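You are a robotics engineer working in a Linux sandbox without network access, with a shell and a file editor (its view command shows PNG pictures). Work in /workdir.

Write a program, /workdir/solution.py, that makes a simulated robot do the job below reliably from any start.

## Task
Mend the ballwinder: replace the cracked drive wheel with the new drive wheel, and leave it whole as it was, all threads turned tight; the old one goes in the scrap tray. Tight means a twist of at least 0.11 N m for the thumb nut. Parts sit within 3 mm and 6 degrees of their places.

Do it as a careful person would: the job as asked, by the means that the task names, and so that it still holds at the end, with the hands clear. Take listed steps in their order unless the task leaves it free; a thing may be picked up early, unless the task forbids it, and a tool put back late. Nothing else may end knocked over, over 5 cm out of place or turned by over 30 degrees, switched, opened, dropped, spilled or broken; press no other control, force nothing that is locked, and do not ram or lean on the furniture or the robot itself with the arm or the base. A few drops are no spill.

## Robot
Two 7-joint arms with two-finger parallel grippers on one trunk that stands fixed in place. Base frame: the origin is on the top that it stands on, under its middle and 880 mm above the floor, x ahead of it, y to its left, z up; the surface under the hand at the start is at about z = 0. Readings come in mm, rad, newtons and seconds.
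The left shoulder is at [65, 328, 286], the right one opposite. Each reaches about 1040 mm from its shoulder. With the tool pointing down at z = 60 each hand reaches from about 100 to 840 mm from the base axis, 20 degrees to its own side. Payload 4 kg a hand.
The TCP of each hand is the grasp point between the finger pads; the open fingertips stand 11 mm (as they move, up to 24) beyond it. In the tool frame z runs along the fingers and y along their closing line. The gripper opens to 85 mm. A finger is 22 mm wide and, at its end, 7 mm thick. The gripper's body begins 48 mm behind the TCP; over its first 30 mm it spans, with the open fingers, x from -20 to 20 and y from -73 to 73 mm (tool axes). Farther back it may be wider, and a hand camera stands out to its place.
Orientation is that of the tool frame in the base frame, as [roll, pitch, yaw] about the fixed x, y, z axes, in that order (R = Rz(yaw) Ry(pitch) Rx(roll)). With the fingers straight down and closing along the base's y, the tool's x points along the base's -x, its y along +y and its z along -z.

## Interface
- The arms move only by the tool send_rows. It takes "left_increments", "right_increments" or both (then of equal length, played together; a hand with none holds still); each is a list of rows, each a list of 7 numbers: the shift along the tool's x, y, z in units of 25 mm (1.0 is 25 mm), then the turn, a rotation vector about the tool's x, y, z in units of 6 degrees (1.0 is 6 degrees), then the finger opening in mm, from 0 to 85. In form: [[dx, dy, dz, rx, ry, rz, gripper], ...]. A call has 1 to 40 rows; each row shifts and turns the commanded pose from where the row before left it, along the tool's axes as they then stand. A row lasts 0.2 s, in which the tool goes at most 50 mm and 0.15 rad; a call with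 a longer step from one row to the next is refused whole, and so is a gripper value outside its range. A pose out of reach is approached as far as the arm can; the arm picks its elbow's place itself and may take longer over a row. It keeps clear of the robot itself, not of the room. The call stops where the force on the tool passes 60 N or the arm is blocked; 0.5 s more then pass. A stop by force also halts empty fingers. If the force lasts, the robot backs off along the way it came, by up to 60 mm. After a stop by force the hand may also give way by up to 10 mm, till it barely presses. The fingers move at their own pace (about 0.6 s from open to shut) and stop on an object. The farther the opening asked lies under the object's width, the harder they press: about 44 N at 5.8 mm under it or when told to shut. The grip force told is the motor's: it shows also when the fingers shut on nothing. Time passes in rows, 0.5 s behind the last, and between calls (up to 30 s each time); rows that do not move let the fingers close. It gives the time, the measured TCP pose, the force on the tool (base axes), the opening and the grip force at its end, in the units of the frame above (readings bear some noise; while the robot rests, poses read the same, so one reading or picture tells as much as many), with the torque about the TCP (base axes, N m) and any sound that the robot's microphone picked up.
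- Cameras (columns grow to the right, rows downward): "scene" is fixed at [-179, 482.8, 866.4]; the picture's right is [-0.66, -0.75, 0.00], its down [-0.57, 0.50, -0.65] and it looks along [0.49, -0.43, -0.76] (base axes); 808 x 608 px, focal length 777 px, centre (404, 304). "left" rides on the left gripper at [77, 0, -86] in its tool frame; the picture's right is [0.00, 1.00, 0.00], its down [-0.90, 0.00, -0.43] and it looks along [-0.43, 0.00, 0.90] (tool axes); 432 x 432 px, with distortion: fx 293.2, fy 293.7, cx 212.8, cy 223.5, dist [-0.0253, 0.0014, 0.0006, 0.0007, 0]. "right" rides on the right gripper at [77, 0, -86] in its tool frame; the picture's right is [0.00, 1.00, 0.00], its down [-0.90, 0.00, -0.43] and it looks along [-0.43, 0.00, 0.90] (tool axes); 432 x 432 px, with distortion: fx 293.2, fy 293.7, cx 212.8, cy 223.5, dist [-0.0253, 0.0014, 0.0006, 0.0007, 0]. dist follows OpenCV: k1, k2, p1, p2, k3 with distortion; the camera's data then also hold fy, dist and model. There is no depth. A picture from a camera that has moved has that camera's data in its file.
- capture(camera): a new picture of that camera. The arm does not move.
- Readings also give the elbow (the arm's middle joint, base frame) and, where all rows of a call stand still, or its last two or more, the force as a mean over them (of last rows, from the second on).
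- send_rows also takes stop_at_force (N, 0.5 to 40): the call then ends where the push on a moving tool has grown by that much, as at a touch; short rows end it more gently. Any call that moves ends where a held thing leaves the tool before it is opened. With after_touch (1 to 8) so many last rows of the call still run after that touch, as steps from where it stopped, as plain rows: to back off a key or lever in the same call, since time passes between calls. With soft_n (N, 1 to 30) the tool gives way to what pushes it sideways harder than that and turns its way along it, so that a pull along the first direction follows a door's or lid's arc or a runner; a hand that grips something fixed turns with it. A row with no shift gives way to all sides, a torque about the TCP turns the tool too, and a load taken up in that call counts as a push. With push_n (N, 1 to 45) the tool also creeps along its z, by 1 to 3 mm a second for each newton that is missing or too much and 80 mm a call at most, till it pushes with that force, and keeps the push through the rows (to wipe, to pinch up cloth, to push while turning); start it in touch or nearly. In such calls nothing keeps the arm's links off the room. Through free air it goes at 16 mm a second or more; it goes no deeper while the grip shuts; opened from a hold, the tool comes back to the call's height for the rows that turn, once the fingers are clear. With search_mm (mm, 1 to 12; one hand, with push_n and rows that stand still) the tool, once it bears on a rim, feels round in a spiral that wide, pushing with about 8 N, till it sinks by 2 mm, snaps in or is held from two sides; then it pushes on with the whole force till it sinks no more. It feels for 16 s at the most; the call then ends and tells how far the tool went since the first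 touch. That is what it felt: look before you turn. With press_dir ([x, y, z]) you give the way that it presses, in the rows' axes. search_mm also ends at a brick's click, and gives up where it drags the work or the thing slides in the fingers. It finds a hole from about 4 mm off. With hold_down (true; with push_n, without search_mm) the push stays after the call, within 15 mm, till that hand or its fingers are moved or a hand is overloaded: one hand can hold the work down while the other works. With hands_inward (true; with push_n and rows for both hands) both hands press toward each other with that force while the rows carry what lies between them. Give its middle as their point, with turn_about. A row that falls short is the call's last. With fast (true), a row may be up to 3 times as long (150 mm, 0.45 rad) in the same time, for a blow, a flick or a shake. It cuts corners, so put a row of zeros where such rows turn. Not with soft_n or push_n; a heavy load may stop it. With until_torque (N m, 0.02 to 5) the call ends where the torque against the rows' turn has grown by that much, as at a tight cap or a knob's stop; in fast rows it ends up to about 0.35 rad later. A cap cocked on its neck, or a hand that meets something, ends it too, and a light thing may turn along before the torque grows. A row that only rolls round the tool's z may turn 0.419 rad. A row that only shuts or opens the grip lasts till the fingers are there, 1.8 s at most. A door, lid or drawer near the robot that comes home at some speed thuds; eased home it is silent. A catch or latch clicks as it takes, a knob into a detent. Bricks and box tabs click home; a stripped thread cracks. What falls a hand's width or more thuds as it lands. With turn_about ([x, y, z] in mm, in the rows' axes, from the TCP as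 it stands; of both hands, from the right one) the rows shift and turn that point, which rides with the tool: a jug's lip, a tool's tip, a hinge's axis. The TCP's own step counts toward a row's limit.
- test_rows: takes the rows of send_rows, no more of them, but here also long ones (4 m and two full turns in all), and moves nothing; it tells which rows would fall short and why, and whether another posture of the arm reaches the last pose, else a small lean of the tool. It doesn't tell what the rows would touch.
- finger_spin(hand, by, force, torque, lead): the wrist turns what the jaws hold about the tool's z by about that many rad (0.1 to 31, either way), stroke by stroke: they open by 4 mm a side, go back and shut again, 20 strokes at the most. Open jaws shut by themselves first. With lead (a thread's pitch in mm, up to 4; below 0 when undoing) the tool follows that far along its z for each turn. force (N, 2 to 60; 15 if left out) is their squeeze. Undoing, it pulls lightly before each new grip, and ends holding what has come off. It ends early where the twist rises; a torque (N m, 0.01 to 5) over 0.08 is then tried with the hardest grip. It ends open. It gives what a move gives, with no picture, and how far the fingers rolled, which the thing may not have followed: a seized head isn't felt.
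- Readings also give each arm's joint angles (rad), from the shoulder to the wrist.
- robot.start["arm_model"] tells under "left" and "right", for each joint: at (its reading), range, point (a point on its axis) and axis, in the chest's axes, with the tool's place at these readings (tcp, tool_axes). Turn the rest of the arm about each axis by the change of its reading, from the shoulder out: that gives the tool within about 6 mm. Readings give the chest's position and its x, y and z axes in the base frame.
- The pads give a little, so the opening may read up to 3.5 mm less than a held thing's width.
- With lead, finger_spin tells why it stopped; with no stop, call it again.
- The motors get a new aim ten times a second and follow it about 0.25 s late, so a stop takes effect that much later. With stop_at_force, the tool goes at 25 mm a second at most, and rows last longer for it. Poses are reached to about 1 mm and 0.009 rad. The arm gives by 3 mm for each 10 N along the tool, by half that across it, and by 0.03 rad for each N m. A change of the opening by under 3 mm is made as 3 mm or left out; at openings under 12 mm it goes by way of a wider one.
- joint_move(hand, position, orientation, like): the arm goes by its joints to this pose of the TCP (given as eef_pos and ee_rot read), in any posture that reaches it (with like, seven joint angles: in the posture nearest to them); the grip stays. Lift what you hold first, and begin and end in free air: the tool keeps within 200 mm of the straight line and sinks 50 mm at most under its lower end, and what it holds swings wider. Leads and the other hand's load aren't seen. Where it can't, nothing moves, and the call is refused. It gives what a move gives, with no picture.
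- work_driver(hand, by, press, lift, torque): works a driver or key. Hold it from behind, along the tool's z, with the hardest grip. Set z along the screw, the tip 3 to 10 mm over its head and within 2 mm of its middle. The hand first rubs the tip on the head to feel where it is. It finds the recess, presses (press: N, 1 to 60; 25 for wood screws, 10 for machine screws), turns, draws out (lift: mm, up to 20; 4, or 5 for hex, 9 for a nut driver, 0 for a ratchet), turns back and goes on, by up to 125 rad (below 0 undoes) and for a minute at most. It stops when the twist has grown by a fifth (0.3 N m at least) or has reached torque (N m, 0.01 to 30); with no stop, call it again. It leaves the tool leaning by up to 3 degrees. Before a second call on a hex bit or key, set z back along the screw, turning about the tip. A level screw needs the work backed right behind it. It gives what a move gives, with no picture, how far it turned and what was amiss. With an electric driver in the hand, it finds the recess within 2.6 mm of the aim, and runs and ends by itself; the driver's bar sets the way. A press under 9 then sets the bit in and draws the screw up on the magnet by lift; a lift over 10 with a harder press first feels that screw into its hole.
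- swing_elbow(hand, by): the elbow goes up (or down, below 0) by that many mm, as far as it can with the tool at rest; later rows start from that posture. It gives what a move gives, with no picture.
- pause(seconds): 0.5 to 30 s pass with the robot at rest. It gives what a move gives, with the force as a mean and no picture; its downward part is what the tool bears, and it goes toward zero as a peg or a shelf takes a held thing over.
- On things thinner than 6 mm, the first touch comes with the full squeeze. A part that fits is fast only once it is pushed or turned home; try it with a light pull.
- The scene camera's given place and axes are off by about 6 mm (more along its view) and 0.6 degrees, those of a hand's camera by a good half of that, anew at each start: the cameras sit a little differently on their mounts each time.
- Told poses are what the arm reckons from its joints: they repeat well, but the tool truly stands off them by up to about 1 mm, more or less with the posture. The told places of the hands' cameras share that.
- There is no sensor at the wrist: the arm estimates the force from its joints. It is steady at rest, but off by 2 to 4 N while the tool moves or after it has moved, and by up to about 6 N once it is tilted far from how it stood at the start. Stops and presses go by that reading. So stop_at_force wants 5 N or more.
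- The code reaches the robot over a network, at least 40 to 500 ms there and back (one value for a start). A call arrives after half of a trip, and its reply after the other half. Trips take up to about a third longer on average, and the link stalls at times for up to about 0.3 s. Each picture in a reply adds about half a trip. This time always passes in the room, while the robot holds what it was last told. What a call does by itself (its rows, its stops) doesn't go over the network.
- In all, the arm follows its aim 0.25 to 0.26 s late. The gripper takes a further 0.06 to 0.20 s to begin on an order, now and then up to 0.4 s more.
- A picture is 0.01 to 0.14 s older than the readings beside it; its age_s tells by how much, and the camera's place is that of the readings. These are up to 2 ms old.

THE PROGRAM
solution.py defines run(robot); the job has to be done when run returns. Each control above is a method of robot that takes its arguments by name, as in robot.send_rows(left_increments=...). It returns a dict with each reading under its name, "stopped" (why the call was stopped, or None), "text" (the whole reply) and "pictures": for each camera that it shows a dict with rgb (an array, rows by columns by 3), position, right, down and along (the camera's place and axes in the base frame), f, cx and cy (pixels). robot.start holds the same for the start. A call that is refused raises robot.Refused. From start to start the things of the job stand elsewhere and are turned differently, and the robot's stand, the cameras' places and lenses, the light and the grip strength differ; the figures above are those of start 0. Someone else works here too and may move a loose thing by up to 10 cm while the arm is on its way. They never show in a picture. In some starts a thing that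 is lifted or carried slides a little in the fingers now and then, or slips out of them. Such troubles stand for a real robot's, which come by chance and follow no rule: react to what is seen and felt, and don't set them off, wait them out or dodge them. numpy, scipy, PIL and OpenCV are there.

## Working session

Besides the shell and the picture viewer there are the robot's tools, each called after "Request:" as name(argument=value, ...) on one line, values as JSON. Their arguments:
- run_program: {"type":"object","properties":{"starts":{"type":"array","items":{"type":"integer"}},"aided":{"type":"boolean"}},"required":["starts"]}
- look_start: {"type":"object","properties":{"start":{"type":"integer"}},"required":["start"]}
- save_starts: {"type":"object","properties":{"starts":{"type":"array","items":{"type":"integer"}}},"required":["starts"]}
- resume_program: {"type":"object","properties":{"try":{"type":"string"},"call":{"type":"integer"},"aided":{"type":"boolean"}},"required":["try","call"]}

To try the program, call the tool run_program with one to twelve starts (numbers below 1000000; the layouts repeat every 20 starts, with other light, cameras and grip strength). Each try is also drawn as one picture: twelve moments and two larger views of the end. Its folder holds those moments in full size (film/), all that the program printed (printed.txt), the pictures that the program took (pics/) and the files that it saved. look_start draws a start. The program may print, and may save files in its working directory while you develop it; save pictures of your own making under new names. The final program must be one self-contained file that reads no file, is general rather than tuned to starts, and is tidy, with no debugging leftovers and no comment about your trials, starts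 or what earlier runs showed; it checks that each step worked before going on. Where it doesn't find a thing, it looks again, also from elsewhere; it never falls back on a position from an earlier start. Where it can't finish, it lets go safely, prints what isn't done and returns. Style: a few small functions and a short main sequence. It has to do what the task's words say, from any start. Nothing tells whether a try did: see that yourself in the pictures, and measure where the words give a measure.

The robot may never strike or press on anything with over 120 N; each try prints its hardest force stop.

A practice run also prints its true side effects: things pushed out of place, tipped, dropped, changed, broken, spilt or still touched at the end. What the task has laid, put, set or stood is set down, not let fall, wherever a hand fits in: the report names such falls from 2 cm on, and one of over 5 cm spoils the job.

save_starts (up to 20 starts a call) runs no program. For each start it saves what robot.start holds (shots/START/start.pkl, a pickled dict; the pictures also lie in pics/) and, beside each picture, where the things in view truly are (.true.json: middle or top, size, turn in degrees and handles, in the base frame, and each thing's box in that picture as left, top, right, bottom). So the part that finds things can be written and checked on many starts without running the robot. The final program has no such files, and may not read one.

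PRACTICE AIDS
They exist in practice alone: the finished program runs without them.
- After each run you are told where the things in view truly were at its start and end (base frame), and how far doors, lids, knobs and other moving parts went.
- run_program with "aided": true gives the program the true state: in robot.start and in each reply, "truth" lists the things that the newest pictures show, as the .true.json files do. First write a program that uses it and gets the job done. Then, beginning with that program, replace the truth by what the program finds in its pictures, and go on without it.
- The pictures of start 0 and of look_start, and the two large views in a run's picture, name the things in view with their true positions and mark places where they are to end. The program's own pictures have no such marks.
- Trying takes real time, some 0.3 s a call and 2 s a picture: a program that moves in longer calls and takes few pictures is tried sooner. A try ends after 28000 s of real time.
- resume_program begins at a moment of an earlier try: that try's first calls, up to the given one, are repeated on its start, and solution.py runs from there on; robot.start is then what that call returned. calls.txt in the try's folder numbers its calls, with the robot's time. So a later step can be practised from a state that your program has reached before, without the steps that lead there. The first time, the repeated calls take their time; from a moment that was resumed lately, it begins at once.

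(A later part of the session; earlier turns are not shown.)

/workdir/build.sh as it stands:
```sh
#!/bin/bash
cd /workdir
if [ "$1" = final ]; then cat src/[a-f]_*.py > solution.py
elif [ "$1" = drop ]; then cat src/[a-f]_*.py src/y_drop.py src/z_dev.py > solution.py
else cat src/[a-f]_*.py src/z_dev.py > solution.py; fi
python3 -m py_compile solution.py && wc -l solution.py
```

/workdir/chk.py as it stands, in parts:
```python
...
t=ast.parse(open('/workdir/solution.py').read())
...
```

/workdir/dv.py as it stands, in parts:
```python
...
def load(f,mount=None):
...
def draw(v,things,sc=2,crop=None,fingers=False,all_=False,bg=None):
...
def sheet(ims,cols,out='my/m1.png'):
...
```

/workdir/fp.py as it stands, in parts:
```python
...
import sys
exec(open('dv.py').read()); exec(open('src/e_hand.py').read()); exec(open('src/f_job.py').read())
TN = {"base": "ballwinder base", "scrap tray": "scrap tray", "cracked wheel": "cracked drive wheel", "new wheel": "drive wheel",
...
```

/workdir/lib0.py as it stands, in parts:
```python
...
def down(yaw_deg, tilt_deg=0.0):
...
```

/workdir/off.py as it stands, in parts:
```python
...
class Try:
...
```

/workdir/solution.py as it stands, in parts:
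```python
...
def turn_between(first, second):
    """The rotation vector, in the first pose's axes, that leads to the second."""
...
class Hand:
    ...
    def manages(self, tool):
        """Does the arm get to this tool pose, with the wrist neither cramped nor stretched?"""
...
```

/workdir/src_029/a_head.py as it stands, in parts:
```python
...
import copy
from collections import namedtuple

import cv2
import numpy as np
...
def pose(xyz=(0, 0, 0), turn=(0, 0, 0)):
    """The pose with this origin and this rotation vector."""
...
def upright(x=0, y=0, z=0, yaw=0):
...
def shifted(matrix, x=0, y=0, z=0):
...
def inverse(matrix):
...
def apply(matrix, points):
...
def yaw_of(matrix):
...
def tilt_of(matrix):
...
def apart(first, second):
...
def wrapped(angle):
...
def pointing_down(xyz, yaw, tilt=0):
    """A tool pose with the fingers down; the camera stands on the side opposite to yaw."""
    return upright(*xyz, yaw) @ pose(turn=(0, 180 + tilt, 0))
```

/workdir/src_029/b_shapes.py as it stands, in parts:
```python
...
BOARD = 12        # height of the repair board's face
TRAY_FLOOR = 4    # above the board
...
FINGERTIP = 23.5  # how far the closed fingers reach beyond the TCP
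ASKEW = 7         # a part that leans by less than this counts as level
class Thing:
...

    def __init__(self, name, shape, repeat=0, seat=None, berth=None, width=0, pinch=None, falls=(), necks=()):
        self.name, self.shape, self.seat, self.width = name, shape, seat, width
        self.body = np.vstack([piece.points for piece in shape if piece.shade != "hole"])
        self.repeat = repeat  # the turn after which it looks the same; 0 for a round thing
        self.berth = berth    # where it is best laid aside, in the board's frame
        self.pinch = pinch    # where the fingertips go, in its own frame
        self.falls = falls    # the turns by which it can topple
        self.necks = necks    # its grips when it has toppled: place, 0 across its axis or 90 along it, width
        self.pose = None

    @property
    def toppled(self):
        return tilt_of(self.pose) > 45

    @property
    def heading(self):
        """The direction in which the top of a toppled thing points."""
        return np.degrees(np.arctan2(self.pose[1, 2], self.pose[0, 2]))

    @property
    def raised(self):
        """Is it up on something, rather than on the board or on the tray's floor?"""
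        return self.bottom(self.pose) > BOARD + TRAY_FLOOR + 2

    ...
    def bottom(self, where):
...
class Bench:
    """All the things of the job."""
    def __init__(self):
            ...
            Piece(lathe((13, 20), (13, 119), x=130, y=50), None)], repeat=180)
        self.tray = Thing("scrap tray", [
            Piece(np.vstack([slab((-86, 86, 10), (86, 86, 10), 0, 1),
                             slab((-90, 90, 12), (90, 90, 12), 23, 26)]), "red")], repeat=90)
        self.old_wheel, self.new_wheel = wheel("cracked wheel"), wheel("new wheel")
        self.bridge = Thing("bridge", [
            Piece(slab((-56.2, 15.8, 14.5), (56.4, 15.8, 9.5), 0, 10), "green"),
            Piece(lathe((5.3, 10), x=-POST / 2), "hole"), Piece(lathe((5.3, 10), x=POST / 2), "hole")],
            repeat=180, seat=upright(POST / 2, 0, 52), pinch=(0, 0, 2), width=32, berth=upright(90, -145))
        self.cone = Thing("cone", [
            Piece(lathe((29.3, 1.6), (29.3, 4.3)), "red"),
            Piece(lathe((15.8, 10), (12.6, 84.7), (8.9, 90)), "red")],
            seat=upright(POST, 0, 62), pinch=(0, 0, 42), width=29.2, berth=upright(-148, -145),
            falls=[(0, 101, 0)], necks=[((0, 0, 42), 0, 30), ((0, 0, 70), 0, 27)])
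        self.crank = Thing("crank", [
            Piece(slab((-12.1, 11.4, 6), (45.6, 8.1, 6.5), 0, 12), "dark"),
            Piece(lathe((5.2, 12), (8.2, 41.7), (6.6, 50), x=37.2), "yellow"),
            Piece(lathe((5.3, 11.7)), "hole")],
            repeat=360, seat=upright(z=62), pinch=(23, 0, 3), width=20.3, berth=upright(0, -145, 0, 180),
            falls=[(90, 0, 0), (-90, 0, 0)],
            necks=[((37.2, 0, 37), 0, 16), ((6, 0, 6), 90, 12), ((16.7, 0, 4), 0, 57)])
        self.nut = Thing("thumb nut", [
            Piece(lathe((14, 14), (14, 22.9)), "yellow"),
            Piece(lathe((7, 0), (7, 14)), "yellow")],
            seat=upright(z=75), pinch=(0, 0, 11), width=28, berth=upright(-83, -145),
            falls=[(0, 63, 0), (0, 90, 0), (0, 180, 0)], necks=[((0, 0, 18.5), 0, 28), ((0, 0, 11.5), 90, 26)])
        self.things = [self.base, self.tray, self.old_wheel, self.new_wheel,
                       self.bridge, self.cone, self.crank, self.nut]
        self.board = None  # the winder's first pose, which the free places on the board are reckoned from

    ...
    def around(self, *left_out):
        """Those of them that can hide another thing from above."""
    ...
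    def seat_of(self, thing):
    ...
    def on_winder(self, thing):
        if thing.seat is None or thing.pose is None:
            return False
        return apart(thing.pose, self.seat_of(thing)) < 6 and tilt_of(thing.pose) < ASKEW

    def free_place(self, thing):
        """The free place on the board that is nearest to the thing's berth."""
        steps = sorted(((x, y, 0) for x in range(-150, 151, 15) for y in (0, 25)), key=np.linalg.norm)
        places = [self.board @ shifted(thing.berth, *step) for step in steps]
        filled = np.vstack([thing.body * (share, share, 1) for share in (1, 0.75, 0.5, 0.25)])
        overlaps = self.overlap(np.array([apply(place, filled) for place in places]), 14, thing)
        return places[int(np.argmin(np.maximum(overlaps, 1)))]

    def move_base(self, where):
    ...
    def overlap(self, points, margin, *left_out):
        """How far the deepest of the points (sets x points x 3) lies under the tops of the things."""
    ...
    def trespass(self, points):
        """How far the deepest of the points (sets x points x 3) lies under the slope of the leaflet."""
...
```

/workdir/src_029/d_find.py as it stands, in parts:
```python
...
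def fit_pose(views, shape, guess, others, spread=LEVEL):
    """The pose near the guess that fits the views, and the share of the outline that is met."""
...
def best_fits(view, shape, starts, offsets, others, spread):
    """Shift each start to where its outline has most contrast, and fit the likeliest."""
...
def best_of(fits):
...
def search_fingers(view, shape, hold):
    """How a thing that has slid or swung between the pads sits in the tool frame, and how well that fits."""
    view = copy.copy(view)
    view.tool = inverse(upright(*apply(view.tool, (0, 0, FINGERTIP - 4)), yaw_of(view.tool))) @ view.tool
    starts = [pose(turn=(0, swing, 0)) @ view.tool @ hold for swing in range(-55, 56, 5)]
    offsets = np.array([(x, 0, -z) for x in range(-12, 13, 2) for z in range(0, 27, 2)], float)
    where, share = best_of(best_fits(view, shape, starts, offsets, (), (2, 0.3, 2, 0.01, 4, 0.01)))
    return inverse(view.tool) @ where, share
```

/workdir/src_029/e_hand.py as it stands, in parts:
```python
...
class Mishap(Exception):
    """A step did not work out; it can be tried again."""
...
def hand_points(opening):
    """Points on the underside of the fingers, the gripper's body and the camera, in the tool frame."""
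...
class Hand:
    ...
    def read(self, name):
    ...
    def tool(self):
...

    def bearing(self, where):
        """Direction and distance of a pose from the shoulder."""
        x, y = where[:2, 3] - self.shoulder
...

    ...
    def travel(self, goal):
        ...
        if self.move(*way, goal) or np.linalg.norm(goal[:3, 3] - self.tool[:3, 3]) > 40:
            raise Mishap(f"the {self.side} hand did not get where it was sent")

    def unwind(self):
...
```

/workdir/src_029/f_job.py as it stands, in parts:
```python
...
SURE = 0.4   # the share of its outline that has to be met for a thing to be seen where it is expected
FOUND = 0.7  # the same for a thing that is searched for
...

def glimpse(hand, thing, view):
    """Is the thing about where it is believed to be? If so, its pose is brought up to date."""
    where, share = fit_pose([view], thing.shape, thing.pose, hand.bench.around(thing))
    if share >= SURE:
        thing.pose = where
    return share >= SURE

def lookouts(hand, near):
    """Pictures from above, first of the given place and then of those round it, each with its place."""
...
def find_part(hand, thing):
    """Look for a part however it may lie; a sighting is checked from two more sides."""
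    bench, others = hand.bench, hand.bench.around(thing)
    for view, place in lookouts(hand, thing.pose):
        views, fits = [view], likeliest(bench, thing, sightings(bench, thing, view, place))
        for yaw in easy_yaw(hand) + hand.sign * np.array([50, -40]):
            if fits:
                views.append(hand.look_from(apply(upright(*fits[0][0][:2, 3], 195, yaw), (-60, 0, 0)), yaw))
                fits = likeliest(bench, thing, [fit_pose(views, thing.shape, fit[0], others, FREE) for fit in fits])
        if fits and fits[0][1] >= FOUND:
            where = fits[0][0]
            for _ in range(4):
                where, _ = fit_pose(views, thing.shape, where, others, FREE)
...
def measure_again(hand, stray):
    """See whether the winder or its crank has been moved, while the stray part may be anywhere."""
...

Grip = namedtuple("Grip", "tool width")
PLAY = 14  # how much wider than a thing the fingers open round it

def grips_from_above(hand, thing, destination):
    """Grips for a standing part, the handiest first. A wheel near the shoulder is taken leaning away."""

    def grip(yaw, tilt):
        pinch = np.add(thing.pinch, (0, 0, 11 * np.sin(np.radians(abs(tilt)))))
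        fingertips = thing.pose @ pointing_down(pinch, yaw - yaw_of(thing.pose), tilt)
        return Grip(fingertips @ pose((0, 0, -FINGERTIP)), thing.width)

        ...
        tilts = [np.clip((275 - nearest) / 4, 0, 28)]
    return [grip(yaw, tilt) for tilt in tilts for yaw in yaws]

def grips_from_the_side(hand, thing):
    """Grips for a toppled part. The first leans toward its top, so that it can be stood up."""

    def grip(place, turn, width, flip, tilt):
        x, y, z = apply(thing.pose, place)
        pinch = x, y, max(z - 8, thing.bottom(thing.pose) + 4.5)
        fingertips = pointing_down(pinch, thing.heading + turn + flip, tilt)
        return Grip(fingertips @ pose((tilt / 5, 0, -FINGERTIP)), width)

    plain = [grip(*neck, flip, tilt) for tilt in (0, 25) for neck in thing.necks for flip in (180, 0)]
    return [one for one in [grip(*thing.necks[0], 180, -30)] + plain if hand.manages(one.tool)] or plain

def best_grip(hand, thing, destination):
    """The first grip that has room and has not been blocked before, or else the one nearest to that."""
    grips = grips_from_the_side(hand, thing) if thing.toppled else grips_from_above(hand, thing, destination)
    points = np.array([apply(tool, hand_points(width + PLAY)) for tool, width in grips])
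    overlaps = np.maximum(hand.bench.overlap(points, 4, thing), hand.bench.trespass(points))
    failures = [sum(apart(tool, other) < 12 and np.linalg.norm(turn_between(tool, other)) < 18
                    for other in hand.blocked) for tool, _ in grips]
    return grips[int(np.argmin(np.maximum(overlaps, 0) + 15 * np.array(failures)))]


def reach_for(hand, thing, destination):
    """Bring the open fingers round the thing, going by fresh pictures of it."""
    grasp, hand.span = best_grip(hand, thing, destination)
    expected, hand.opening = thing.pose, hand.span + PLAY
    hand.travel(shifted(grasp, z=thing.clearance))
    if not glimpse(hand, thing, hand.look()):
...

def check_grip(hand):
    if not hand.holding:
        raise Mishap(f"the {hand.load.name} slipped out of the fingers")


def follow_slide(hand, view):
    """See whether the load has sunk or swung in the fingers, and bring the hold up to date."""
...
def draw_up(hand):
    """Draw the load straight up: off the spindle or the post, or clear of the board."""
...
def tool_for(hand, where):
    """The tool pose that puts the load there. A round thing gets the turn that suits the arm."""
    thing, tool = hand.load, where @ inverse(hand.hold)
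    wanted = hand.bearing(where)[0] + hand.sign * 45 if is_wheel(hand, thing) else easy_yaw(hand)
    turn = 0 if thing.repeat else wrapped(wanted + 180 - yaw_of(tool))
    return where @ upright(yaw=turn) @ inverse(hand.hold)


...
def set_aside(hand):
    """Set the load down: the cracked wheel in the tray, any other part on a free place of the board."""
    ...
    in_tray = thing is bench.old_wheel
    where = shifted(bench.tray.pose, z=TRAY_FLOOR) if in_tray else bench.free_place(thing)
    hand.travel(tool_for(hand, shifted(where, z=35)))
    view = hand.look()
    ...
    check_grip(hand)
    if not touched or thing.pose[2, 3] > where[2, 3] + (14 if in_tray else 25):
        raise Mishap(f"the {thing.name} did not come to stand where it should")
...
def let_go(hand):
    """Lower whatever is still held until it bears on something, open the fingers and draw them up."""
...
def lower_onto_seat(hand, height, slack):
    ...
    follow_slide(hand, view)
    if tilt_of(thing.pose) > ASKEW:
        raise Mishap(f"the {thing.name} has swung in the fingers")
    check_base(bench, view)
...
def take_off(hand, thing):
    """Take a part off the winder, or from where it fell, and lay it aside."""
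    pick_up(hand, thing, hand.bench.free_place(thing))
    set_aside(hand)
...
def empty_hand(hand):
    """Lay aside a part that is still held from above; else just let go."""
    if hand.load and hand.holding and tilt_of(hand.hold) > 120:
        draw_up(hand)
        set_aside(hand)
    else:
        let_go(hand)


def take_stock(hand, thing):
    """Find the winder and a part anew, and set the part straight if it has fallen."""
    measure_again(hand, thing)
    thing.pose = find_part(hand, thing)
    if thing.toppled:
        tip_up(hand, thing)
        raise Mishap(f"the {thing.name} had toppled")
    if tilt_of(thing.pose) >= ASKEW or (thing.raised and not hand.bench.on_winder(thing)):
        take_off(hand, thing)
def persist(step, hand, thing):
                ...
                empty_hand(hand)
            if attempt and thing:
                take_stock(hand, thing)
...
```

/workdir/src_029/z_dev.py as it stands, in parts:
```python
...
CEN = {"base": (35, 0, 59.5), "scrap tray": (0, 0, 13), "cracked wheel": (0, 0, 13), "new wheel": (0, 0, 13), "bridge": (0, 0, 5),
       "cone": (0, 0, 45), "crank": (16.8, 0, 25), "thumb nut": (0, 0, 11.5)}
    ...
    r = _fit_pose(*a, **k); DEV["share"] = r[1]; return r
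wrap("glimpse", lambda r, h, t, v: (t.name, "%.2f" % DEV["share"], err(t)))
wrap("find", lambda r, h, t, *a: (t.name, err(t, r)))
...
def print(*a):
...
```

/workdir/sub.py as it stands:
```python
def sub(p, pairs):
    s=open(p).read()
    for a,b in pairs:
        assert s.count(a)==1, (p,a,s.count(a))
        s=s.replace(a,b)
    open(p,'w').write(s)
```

View /workdir/my/m1.png

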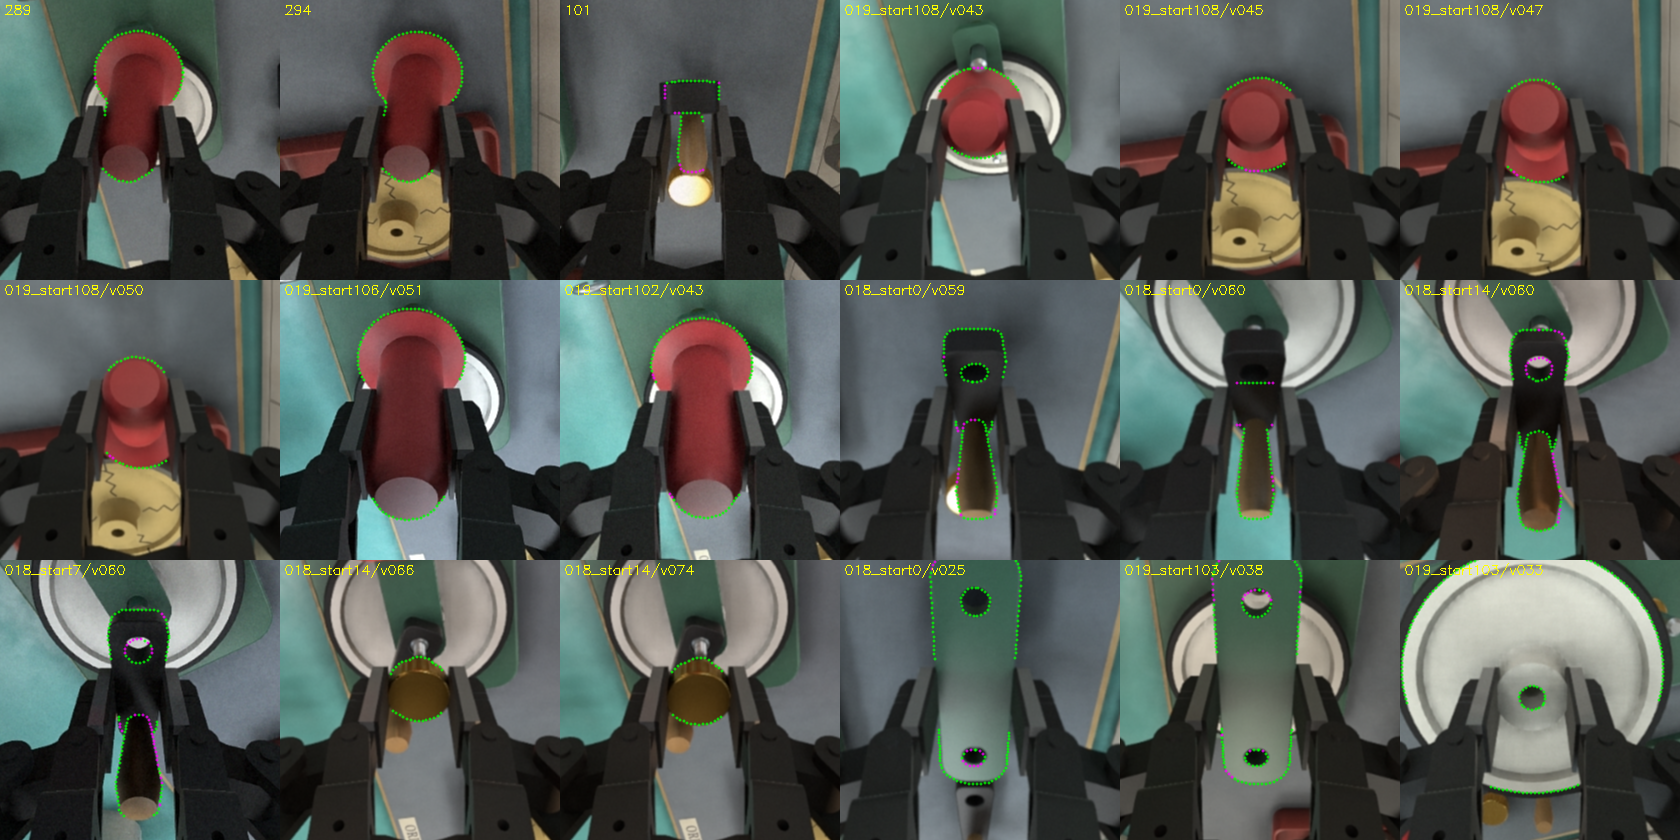

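```bash
cd /workdir && cat > ed30.py <<'E'
from sub import sub
sub('src/d_find.py',[
('range(-55, 56, 5)]','range(-80, 81, 5)]'),
('''    where, share = best_of(best_fits(view, shape, starts, offsets, (), (2, 0.3, 2, 0.01, 4, 0.01)))
''','''    fits = best_fits(view, shape, starts, offsets, (), (2, 1.5, 2, 2, 4, 0.01))
    where, share = max(fits, key=lambda fit: fit[1] - tilt_of(fit[0]) / 400, default=(pose(), 0.0))
'''),
])
sub('src/a_head.py',[
('''    return upright(*xyz, yaw) @ pose(turn=(0, 180 + tilt, 0))
''','''    return upright(*xyz, yaw) @ pose(turn=(0, 180 + tilt, 0))


def lean_of(tool):
    """That tilt of a tool pose; below 0 it takes the camera down."""
    return np.degrees(np.arctan2(tool[2, 0], -tool[2, 2]))
'''),
])
sub('src/b_shapes.py',[
('''    def __init__(self, name, shape, repeat=0, seat=None, berth=None, width=0, pinch=None, falls=(), necks=()):
''','''    def __init__(self, name, shape, repeat=0, seat=None, berth=None, width=0, pinch=None,
                 spares=(), falls=(), necks=()):
'''),
('''        self.falls = falls    # the turns by which it can topple
        self.necks = necks    # its grips when it has toppled: place, 0 across its axis or 90 along it, width
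''','''        self.spares = spares  # other such places, each with its width, for where there is no room
        self.falls = falls    # the turns by which it can topple
        self.necks = necks    # its grips then: place, fingertips above it, 0 across its axis or 90 along it, width
'''),
('''pinch=(0, 0, 2), width=32, berth=upright(90, -145))
''','''pinch=(0, 0, 2), width=32, berth=upright(90, -145),
            spares=[((x, 0, 2), 32) for x in (20, -20, 38, -38)])
'''),
('''necks=[((0, 0, 42), 0, 30), ((0, 0, 70), 0, 27)])''',
 '''necks=[((0, 0, 42), -8, 0, 30), ((0, 0, 70), -8, 0, 27), ((0, 0, 6), 19, 90, 9)])'''),
('''            falls=[(90, 0, 0), (-90, 0, 0)],
            necks=[((37.2, 0, 37), 0, 16), ((6, 0, 6), 90, 12), ((16.7, 0, 4), 0, 57)])
''','''            spares=[((37.2, 0, 32), 16)], falls=[(90, 0, 0), (-90, 0, 0), (0, 90, 0)],
            necks=[((37.2, 0, 37), -8, 0, 16), ((6, 0, 6), -8, 90, 12), ((16.7, 0, 4), -8, 0, 57)])
'''),
('''            falls=[(0, 63, 0), (0, 90, 0), (0, 180, 0)], necks=[((0, 0, 18.5), 0, 28), ((0, 0, 11.5), 90, 26)])
''','''            falls=[(0, 63, 0), (0, 90, 0), (0, 180, 0)],
            necks=[((0, 0, 18.5), -8, 0, 28), ((0, 0, 11.5), -8, 90, 26)])
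'''),
('''    def free_place(self, thing):
        """The free place on the board that is nearest to the thing's berth."""
        steps = sorted(((x, y, 0) for x in range(-150, 151, 15) for y in (0, 25)), key=np.linalg.norm)
        places = [self.board @ shifted(thing.berth, *step) for step in steps]
        filled = np.vstack([thing.body * (share, share, 1) for share in (1, 0.75, 0.5, 0.25)])
        overlaps = self.overlap(np.array([apply(place, filled) for place in places]), 14, thing)
        return places[int(np.argmin(np.maximum(overlaps, 1)))]
''','''    def berths(self, thing):
        """The places on the board where a part may be laid, those near its own berth first."""
        steps = sorted(((x, y, 0) for x in range(-300, 301, 15) for y in (0, 25)), key=np.linalg.norm)
        places = [shifted(thing.berth, *step) for step in steps]
        return [self.board @ place for place in places if -150 < place[0, 3] < max(150, thing.berth[0, 3] + 50)]

    def neighbours(self, thing):
        """The loose parts that lie so near to a part that it may have knocked them."""
        middle = pose(apply(thing.pose, thing.body.mean(axis=0)))
        return [part for part in (self.bridge, self.cone, self.crank, self.nut)
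                if part is not thing and not self.on_winder(part) and apart(part.pose, middle) < 110]
'''),
])
sub('src/e_hand.py',[
('''    def bearing(self, where):''','''    def check_grip(self):
        if self.load and not self.holding:
            raise Mishap(f"the {self.load.name} slipped out of the fingers")

    def bearing(self, where):'''),
('''> 40:
            raise Mishap(''','''> 40:
            self.check_grip()
            raise Mishap('''),
])
s=open('src/f_job.py').read()
s=s.replace('''def check_grip(hand):
    if not hand.holding:
        raise Mishap(f"the {hand.load.name} slipped out of the fingers")


''','').replace('check_grip(hand)','hand.check_grip()')
open('src/f_job.py','w').write(s)
s=open('src/y_drop.py').read(); open('src/y_drop.py','w').write(s.replace('check_grip(hand)','hand.check_grip()'))
sub('src/f_job.py',[
('''    """Look for a part however it may lie; a sighting is checked from two more sides."""
    bench, others = hand.bench, hand.bench.around(thing)
    for view, place in lookouts(hand, thing.pose):
''','''    """Look for a part however it may lie; a sighting is checked from two more sides.

    On a ground of its own colour a part shows less of its outline, so each further look asks for less.
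    """
    bench, others = hand.bench, hand.bench.around(thing)
    best = (0, None, None)
    for number, (view, place) in enumerate(lookouts(hand, thing.pose)):
'''),
('''        if fits and fits[0][1] >= FOUND:
            where = fits[0][0]
''','''        if fits and fits[0][1] > best[0]:
            best = fits[0][1], fits[0][0], views
        share, where, views = best
        if share >= FOUND - 0.055 * number:
'''),
('''    def grip(yaw, tilt):
        pinch = np.add(thing.pinch, (0, 0, 11 * np.sin(np.radians(abs(tilt)))))
''','''    def grip(place, width, yaw, tilt):
        pinch = np.add(place, (0, 0, 11 * np.sin(np.radians(abs(tilt)))))
'''),
('''-FINGERTIP)), thing.width)''','''-FINGERTIP)), width)'''),
('''    return [grip(yaw, tilt) for tilt in tilts for yaw in yaws]''',
 '''    places = [(thing.pinch, thing.width), *thing.spares]
    return [grip(*place, yaw, tilt) for tilt in tilts for place in places for yaw in yaws]'''),
('''    def grip(place, turn, width, flip, tilt):''','''    def grip(place, above, turn, width, flip, tilt):'''),
('max(z - 8, thing','max(z + above, thing'),
('''    """The tool pose that puts the load there. A round thing gets the turn that suits the arm."""
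''','''    """The tool pose that puts the load there, as far as the hand can lean; a round thing gets a handy turn."""
'''),
('''    return where @ upright(yaw=turn) @ inverse(hand.hold)
''','''    tool = where @ upright(yaw=turn) @ inverse(hand.hold)
    hold = pose(turn=(0, np.clip(lean_of(tool), -30, 45) - lean_of(tool), 0)) @ hand.hold
    leaning = tool @ hold @ inverse(hand.hold)
    return shifted(leaning, *(where - leaning @ hand.hold)[:2, 3], thing.bottom(where) - thing.bottom(tool @ hold))


def free_place(hand):
    """The first place on the board that has room for the load and for the hand."""
    thing, places = hand.load, hand.bench.berths(hand.load)
    filled = np.vstack([thing.body * (share, share, 1) for share in (1, 0.75, 0.5, 0.25)])
    points = np.vstack([apply(hand.hold, filled), hand_points(hand.span + PLAY)])
    overlaps = hand.bench.overlap(np.array([apply(tool_for(hand, place), points) for place in places]), 14, thing)
    return places[int(np.argmin(np.maximum(overlaps, 1)))]
'''),
('if in_tray else bench.free_place(thing)\n','if in_tray else free_place(hand)\n'),
('''        where = shifted(bench.tray.pose, z=TRAY_FLOOR)
    hand.travel''','''    where = shifted(bench.tray.pose, z=TRAY_FLOOR) if in_tray else free_place(hand)
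    hand.travel'''),
('thing.pose[2, 3] > where[2, 3] + (14','thing.bottom(thing.pose) > where[2, 3] + (14'),
('hand.bench.free_place(thing))','hand.bench.board @ thing.berth)'),
('''    """Find the winder and a part anew, and set the part straight if it has fallen."""
    measure_again(hand, thing)
    thing.pose = find_part(hand, thing)
''','''    """Find the winder, a part and its neighbours anew, and set the part straight if it has fallen."""
    measure_again(hand, thing)
    thing.pose = find_part(hand, thing)
    for part in hand.bench.neighbours(thing):
        if not glimpse(hand, part, next(lookouts(hand, part.pose))[0], FOUND):
            part.pose = find_part(hand, part)
'''),
('''def glimpse(hand, thing, view):''','''def glimpse(hand, thing, view, needed=SURE):'''),
('''    if share >= SURE:
        thing.pose = where
    return share >= SURE''','''    if share >= needed:
        thing.pose = where
    return share >= needed'''),
])
sub('src/z_dev.py',[('lambda r, h, t, v: (t.name, "%.2f"','lambda r, h, t, v, *a: (t.name, "%.2f"')])
E
python3 ed30.py && ./build.sh final && python3 chk.py; cat gp.py
```

```text
1238 solution.py
undefined set()
unused ['run', '__init__', '__init__', '__init__', '__init__', '__init__']
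from dv import *
for f in ('e_hand','f_job'): exec(open(f'/workdir/src/{f}.py').read())
class H:
    def __init__(s,b,side): s.bench=b; s.side=side; s.sign=1 if side=='left' else -1; s.shoulder=np.array([60,330*s.sign]); s.blocked=[]
    bearing=Hand.bearing; wrist_angle=Hand.wrist_angle; manages=Hand.manages
for run,n,name in (('026_start120',14,'nut'),('026_start120',22,'nut'),('026_start120',46,'nut'),('026_start121',89,'crank'),('026_start121',24,'cone'),('026_start122',94,'cone'),('026_start122',14,'nut'),('026_start122',24,'nut'),('025_start122',14,'nut'),('025_start120',100,'crank')):
    v=loadv(run,n); b=v.bench; b.board=b.base.pose; t=getattr(b,name); h=H(b,'right')
    print(run,n,name,t.pose[:3,3],'tilt %.0f heading %.0f'%(tilt_of(t.pose),t.heading))
    for k in range(3):
        t0=time.time(); g,wd=best_grip(h,t,t.pose); P=apply(g,hand_points(wd+14))[None]
        hold=inverse(g)@t.pose; tool=pointing_down((0,0,0),-100,min(180-tilt_of(hold),45))
        print('    ',g[:3,3],wd,'yaw %.0f lean %.0f'%(wrapped(yaw_of(g)+180),180-tilt_of(g)),'ov',b.overlap(P,4,t),b.trespass(P),'-> %.0f'%tilt_of(tool@hold),'%.2fs'%(time.time()-t0))
        h.blocked.append(g)
```

```bash
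cd /workdir && cat > ed31.py <<'E'
from sub import sub
sub('src/a_head.py',[('from collections import namedtuple\n','from collections import namedtuple\nfrom contextlib import suppress\n')])
sub('src/b_shapes.py',[
('19, 90, 9)','19, 90, 7)'),
('''    @property
    def toppled(self):''','''    @property
    def askew(self):
        return self.pose is not None and tilt_of(self.pose) >= ASKEW

    @property
    def toppled(self):'''),
('''        return apart(thing.pose, self.seat_of(thing)) < 6 and tilt_of(thing.pose) < ASKEW''',
 '''        return apart(thing.pose, self.seat_of(thing)) < 6 and not thing.askew'''),
])
sub('src/f_job.py',[
('''    hold = pose(turn=(0, np.clip(lean_of(tool), -30, 45) - lean_of(tool), 0)) @ hand.hold
    leaning = tool @ hold @ inverse(hand.hold)
    return shifted(leaning, *(where - leaning @ hand.hold)[:2, 3], thing.bottom(where) - thing.bottom(tool @ hold))
''','''    tool = tool @ pose(turn=(0, np.clip(lean_of(tool), -30, 45) - lean_of(tool), 0))
    load = tool @ hand.hold
    return shifted(tool, *(where - load)[:2, 3], thing.bottom(where) - thing.bottom(load))
'''),
('''    """Lay aside a part that is still held from above; else just let go."""
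    if hand.load and hand.holding and tilt_of(hand.hold) > 120:
        draw_up(hand)
        set_aside(hand)
    else:
        let_go(hand)
''','''    """Lay aside a part that is still held from above; where that cannot be done, just let go."""
    if hand.load and hand.holding and tilt_of(hand.hold) > 95 and abs(hand.hold[1, 2]) < 0.3:
        with suppress(Mishap):
            draw_up(hand)
            set_aside(hand)
    let_go(hand)
'''),
('''    if tilt_of(thing.pose) > ASKEW:
        raise''','''    if thing.askew:
        raise'''),
('if tilt_of(thing.pose) >= ASKEW or (','if thing.askew or ('),
('if attempt and thing:','if thing and (attempt or thing.askew):'),
])
E
python3 ed31.py && ./build.sh final && python3 chk.py
cat > o4.py <<'E'
exec(open('off.py').read())
class H(Hand):
    def __init__(s,b,side): s.bench=b; s.side=side; s.sign=1 if side=='left' else -1; s.shoulder=np.array([60,330*s.sign]); s.blocked=[]; s.load=None
# normal berths
for xy in ((254,30),(254,-70),(204,130),(254,80),(204,-70)):
    b=Bench(); b.base.pose=b.board=upright(*xy,BOARD,90); b.crank.seat=upright(z=62,yaw=150)
    for t in (b.old_wheel,b.bridge,b.cone,b.crank,b.nut): t.pose=b.seat_of(t)
    h=H(b,'right'); o=[]
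    for t in (b.nut,b.crank,b.cone,b.bridge):
        g,h.span=best_grip(h,t,b.board@t.berth); h.load,h.hold=t,inverse(g)@t.pose; t0=time.time()
        t.pose=free_place(h); o.append('%s %s %s %.2fs'%(t.name,np.round(apply(inverse(t.pose),apply(t.pose@inverse(h.hold),(0,0,FINGERTIP)))),(inverse(b.board)@t.pose)[:2,3],time.time()-t0))
    for t in (b.bridge,b.cone,b.crank,b.nut):
        g,_=best_grip(h,t,b.seat_of(t)); o.append('%s %.0f'%(np.round(apply(inverse(t.pose),apply(g,(0,0,FINGERTIP)))),lean_of(g))); t.pose=b.seat_of(t)
    print(xy,*o,sep=' | ')
def grips(h,t):
    b=h.bench
    for k in range(3):
        g,wd=best_grip(h,t,t.pose); P=apply(g,hand_points(wd+14))[None]
        print('    ',apply(inverse(t.pose),apply(g,(0,0,FINGERTIP))),wd,'yaw %.0f lean %.0f'%(wrapped(yaw_of(g)+180),lean_of(g)),'ov',b.overlap(P,4,t),b.trespass(P)); h.blocked.append(g)
r=Try('030_start317'); b=r.bench; b.new_wheel.pose=b.old_wheel.pose; b.old_wheel.pose=None
for t in (b.nut,b.crank,b.cone): t.pose=b.board@t.berth
b.cone.pose=upright(360,-20,100); r.queue=[333,336,338]; b.cone.pose=find_part(r,b.cone); print(apply(b.cone.pose,CEN['cone']),tilt_of(b.cone.pose),[t.name for t in b.neighbours(b.cone)])
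for t in b.neighbours(b.cone): print(t.name,fit_pose([r.view(333)],t.shape,t.pose,b.around(t))[1])
r.queue=[353,355,358]*5; b.crank.pose=find_part(r,b.crank); print(apply(b.crank.pose,CEN['crank']),yaw_of(b.crank.pose),tilt_of(b.crank.pose),len(r.queue))
grips(H(b,'right'),b.cone); grips(H(b,'right'),b.crank)
ims=[draw(r.view(n,44),[(t.shape,t.pose,b.around(t)) for t in (b.cone,b.crank,b.nut)],4,crop=(205,220,90)) for n in (379,398)]
sheet(ims,2)
r=Try('030_start316'); b=r.bench
for t in (b.nut,b.crank,b.cone): t.pose=b.board@t.berth
b.bridge.pose=upright(315,90,120,90); r.queue=[144,147,149,151,154,156,158,161,163,166,168,170]
b.bridge.pose=find_part(r,b.bridge); print(b.bridge.pose[:3,3],yaw_of(b.bridge.pose),r.queue); grips(H(b,'right'),b.bridge)
E
python3 o4.py
```

```text
1243 solution.py
undefined set()
unused ['run', '__init__', '__init__', '__init__', '__init__', '__init__']
(254, 30) | thumb nut [ 0.  0. 11.] [ -83. -145.] 0.03s | crank [23.  0.  3.] [   0. -145.] 0.04s | cone [-0.  0. 42.] [-148. -145.] 0.04s | bridge [0. 0. 2.] [  90. -145.] 0.03s | [0. 0. 2.] -0 | [ 0.  0. 42.] -0 | [23.  0.  3.] -0 | [ 0.  0. 11.] -0
(254, -70) | thumb nut [ 0.  0. 11.] [ -83. -145.] 0.02s | crank [23.  0.  3.] [   0. -145.] 0.02s | cone [ 0.  0. 42.] [-148. -145.] 0.02s | bridge [0. 0. 2.] [  90. -145.] 0.02s | [0. 0. 2.] -0 | [ 0.  0. 42.] -0 | [23.  0.  3.] -0 | [ 0.  0. 11.] -0
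(204, 130) | thumb nut [-0.  0. 11.] [ -83. -145.] 0.02s | crank [23.  0.  3.] [   0. -145.] 0.02s | cone [-0.  0. 42.] [-148. -145.] 0.02s | bridge [0. 0. 2.] [  90. -145.] 0.02s | [0. 0. 2.] -0 | [ 0.  0. 42.] -0 | [23.  0.  3.] -0 | [ 0.  0. 11.] -0
(254, 80) | thumb nut [ 0.  0. 11.] [ -83. -145.] 0.02s | crank [23. -0.  3.] [   0. -145.] 0.02s | cone [-0.  0. 42.] [-148. -145.] 0.02s | bridge [0. 0. 2.] [  90. -145.] 0.02s | [0. 0. 2.] -0 | [ 0.  0. 42.] -0 | [23.  0.  3.] -0 | [ 0.  0. 11.] -0
(204, -70) | thumb nut [ 0.  0. 11.] [ -83. -145.] 0.02s | crank [23.  0.  3.] [   0. -145.] 0.02s | cone [ 0.  0. 42.] [-148. -145.] 0.02s | bridge [0. 0. 2.] [  90. -145.] 0.02s | [0. 0. 2.] -0 | [ 0.  0. 42.] -0 | [23.  0.  3.] -0 | [ 0.  0. 11.] -0
[409.04 -18.52  34.15] 103.01570850626216 ['crank', 'thumb nut']
crank 0.18181818181818182
thumb nut 1.0
[414.09  24.79  37.  ] -57.52087194220091 0.0 12
     [-18.51   0.16   1.72] 7 yaw -130 lean -0 ov [-49.94] [-174.39]
     [-20.53   4.71   1.24] 7 yaw -130 lean 25 ov [-47.4] [-179.22]
     [ 7.79 -0.07 71.8 ] 27 yaw 140 lean -0 ov [13.55] [-59.96]
     [37.2  0.  32. ] 16 yaw -58 lean -0 ov [13.43] [-87.46]
     [37.2   0.   35.76] 16 yaw -58 lean 20 ov [13.43] [-62.48]
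     [37.2   0.   35.76] 16 yaw -58 lean -20 ov [16.86] [-96.64]
[317.01 105.14  32.21] 115.41908978250287 [166, 168, 170]
     [0. 0. 2.] 32 yaw -65 lean -0 ov [13.59] [-221.16]
     [0.   0.   5.76] 32 yaw -65 lean 20 ov [13.66] [-204.46]
     [-20.     0.     5.76] 32 yaw -65 lean -20 ov [13.66] [-217.38]
```

View /workdir/my/m1.png

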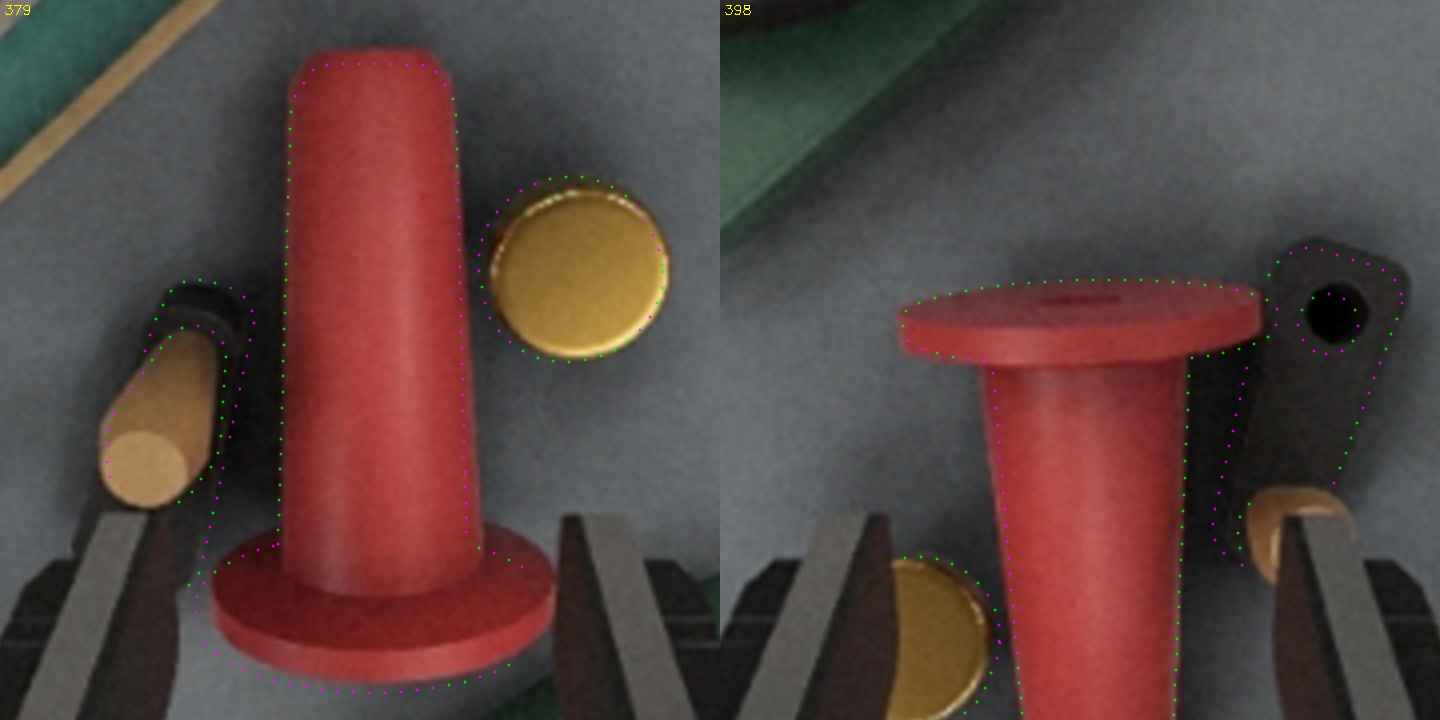

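```bash
cd /workdir && cat > ed32.py <<'E'
from sub import sub
sub('src/f_job.py',[
('''    """The first grip that has room and has not been blocked before, or else the one nearest to that."""
    grips = grips_from_the_side(hand, thing) if thing.toppled else grips_from_above(hand, thing, destination)
    points = np.array([apply(tool, hand_points(width + PLAY)) for tool, width in grips])
    overlaps = np.maximum(hand.bench.overlap(points, 4, thing), hand.bench.trespass(points))
    failures = [sum(apart(tool, other) < 12 and np.linalg.norm(turn_between(tool, other)) < 18
                    for other in hand.blocked) for tool, _ in grips]
    return grips[int(np.argmin(np.maximum(overlaps, 0) + 15 * np.array(failures)))]
''','''    """The first grip, and its opening, that has room and was not blocked before; else the one nearest to that."""
    bench = hand.bench
    grips = grips_from_the_side(hand, thing) if thing.toppled else grips_from_above(hand, thing, destination)
    grips = [(tool, width, width + play) for play in (PLAY, PLAY / 2) for tool, width in grips]
    points = np.array([apply(tool, hand_points(opening)) for tool, _, opening in grips])
    overlaps = bench.overlap(points, 0, thing), bench.overlap(points, 4, thing) / 4, bench.trespass(points)
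    failures = [sum(apart(tool, other) < 12 and np.linalg.norm(turn_between(tool, other)) < 18
                    for other in hand.blocked) for tool, _, _ in grips]
    return grips[int(np.argmin(np.maximum(overlaps, 0).sum(axis=0) + 15 * np.array(failures)))]
'''),
('''    grasp, hand.span = best_grip(hand, thing, destination)
    expected, hand.opening = thing.pose, hand.span + PLAY
''','''    grasp, hand.span, hand.opening = best_grip(hand, thing, destination)
    expected = thing.pose
'''),
('''Grip = namedtuple("Grip", "tool width")
''',''),
('return Grip(fingertips @ pose((0, 0, -FINGERTIP)), width)','return fingertips @ pose((0, 0, -FINGERTIP)), width'),
('return Grip(fingertips @ pose((tilt / 5, 0, -FINGERTIP)), width)','return fingertips @ pose((tilt / 5, 0, -FINGERTIP)), width'),
('hand.manages(one.tool)','hand.manages(one[0])'),
('"""Grips for a standing part, the handiest first. A wheel near the shoulder is taken leaning away."""',
 '"""Tool poses and widths for a standing part, the handiest first. A wheel near the shoulder is taken aslant."""'),
('"""Grips for a toppled part.','"""The same for a toppled part.'),
])
E
python3 ed32.py && ./build.sh final && python3 chk.py && sed -i 's/g,h.span=best/g,h.span,_=best/; s/g,_=best_grip/g,_,_=best_grip/; s/g,wd=best_grip(h,t,t.pose); P=apply(g,hand_points(wd+14))/g,wd,op=best_grip(h,t,t.pose); P=apply(g,hand_points(op))/; s/,wd,.yaw/,wd,op,b.overlap(P,0,t),'"'"'yaw/' o4.py && python3 o4.py | tail -14; sed -i 's/g,wd=best_grip(h,t,t.pose); P=apply(g,hand_points(wd+14))/g,wd,op=best_grip(h,t,t.pose); P=apply(g,hand_points(op))/; s/g\[:3,3\],wd,/g[:3,3],wd,op,/' gp.py; python3 gp.py; awk 'length>118' solution.py
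```

```text
1244 solution.py
undefined set()
unused ['run', '__init__', '__init__', '__init__', '__init__', '__init__']
[409.04 -18.52  34.15] 103.01570850626216 ['crank', 'thumb nut']
crank 0.18181818181818182
thumb nut 1.0
[414.09  24.79  37.  ] -57.52087194220091 0.0 12
     [-18.51   0.16   1.72] 7 21 [-49.94] yaw -130 lean -0 ov [-49.94] [-174.39]
     [-20.53   4.71   1.24] 7 21 [-47.4] yaw -130 lean 25 ov [-47.4] [-179.22]
     [ 6.76 -0.06 66.91] 27 41 [6.87] yaw -40 lean 25 ov [16.16] [-36.98]
     [37.2  0.  32. ] 16 30 [13.43] yaw -58 lean -0 ov [13.43] [-87.46]
     [37.2   0.   35.76] 16 30 [13.43] yaw -58 lean 20 ov [13.43] [-62.48]
     [37.2   0.   35.76] 16 30 [13.43] yaw -58 lean -20 ov [16.86] [-96.64]
[317.01 105.14  32.21] 115.41908978250287 [166, 168, 170]
     [38.    0.    5.76] 32 39.0 [-4.85] yaw -65 lean 20 ov [0.45] [-227.16]
     [20.    0.    5.76] 32 39.0 [-4.85] yaw -65 lean -20 ov [0.45] [-245.1]
     [20.    0.    5.76] 32 46 [-5.34] yaw -65 lean 20 ov [25.7] [-216.41]
026_start120 14 nut [484.   -17.85  17.35] tilt 59 heading 111
     [475.39 -10.55  39.23] 26 33.0 yaw -159 lean 25 ov [-1.49] [4.31] -> 61 0.02s
     [480.43  -8.61  39.32] 26 33.0 yaw 21 lean 0 ov [-4.04] [6.58] -> 69 0.03s
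     [476.32   2.05  42.16] 28 35.0 yaw 111 lean 25 ov [-4.55] [7.84] -> 69 0.03s
026_start120 22 nut [479.1   -6.18   4.49] tilt 0 heading 0
     [479.1   -6.18  38.99] 28 42 yaw 0 lean 0 ov [-4.39] [-6.24] -> 0 0.08s
     [471.55  -8.93  41.34] 28 42 yaw -160 lean 20 ov [-4.34] [-2.77] -> 0 0.10s
     [471.06  -6.18  41.34] 28 42 yaw 180 lean 20 ov [-4.34] [-15.07] -> 0 0.12s
026_start120 46 nut [481.37  -6.13  35.19] tilt 178 heading -139
     [476.79 -10.11  39.71] 28 35.0 yaw -139 lean 25 ov [-2.1] [11.86] -> 162 0.01s
     [477.51  -2.33  39.71] 26 33.0 yaw 131 lean 25 ov [-1.97] [13.] -> 160 0.03s
     [481.06  -6.4   39.8 ] 26 33.0 yaw 131 lean 0 ov [-4.52] [16.65] -> 135 0.03s
026_start121 89 crank [294.01  49.25  23.72] tilt 91 heading 151
     [282.42  36.64  40.26] 57 71 yaw -29 lean 0 ov [-11.66] [-190.14] -> 46 0.03s
     [282.42  36.64  40.26] 57 71 yaw 151 lean 0 ov [-11.66] [-179.45] -> 136 0.03s
     [287.14  34.01  40.17] 57 71 yaw -29 lean 25 ov [-8.48] [-174.1] -> 71 0.04s
026_start121 24 cone [304.98 201.31  42.73] tilt 102 heading 13
     [344.96 210.53  49.23] 30 44 yaw -167 lean 0 ov [-14.78] [-94.79] -> 57 0.02s
     [344.96 210.53  49.23] 30 44 yaw 13 lean 0 ov [-14.78] [-123.97] -> 147 0.02s
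     [371.61 216.67  43.24] 27 41 yaw -167 lean 0 ov [-8.56] [-51.46] -> 57 0.03s
026_start122 94 cone [360.14  -2.28  43.82] tilt 103 heading 27
     [402.58  19.16  50.03] 30 44 yaw -153 lean 30 ov [-13.09] [-5.37] -> 28 0.03s
     [396.73  16.2   50.18] 30 44 yaw -153 lean 0 ov [-15.73] [-98.51] -> 58 0.03s
     [396.73  16.2   50.18] 30 44 yaw 27 lean 0 ov [-15.73] [-115.29] -> 148 0.03s
026_start122 14 nut [386.88  11.58  35.91] tilt 177 heading -5
     [394.42  10.94  40.12] 28 42 yaw 175 lean 30 ov [-3.05] [-1.51] -> 102 0.02s
     [387.89  11.5   40.27] 28 42 yaw 175 lean 0 ov [-5.67] [-98.65] -> 132 0.03s
     [387.89  11.5   40.27] 28 42 yaw -5 lean 0 ov [-5.67] [-131.65] -> 138 0.03s
026_start122 24 nut [397.68  44.08  18.35] tilt 64 heading 81
     [400.26  60.49  41.99] 28 42 yaw -99 lean 0 ov [-7.39] [-90.88] -> 19 0.02s
     [400.26  60.49  41.99] 28 42 yaw 81 lean 0 ov [-7.39] [-90.88] -> 109 0.03s
     [399.28  54.28  39.94] 26 40 yaw -9 lean 0 ov [-5.19] [-112.93] -> 72 0.03s
025_start122 14 nut [285.89 -67.64  49.02] tilt 0 heading 0
     [285.89 -67.64  83.52] 28 42 yaw 170 lean 0 ov [-11.02] [-283.05] -> 0 0.07s
     [285.89 -67.64  83.52] 28 42 yaw -10 lean 0 ov [-11.02] [-314.01] -> 0 0.09s
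     [293.8  -69.04  85.87] 28 42 yaw -10 lean 20 ov [-10.97] [-301.99] -> 0 0.10s
025_start120 100 crank [445.18 188.68  23.8 ] tilt 92 heading 80
     [440.36 195.64  40.17] 12 26 yaw -10 lean 0 ov [-4.67] [-54.28] -> 92 0.02s
     [440.36 195.64  40.17] 12 26 yaw 170 lean 0 ov [-4.67] [-22.52] -> 92 0.02s
     [429.48 195.57  40.17] 57 71 yaw -100 lean 0 ov [-11.57] [-32.74] -> 47 0.02s
```

```bash
cd /workdir && ./build.sh
```

```text
1332 solution.py
```

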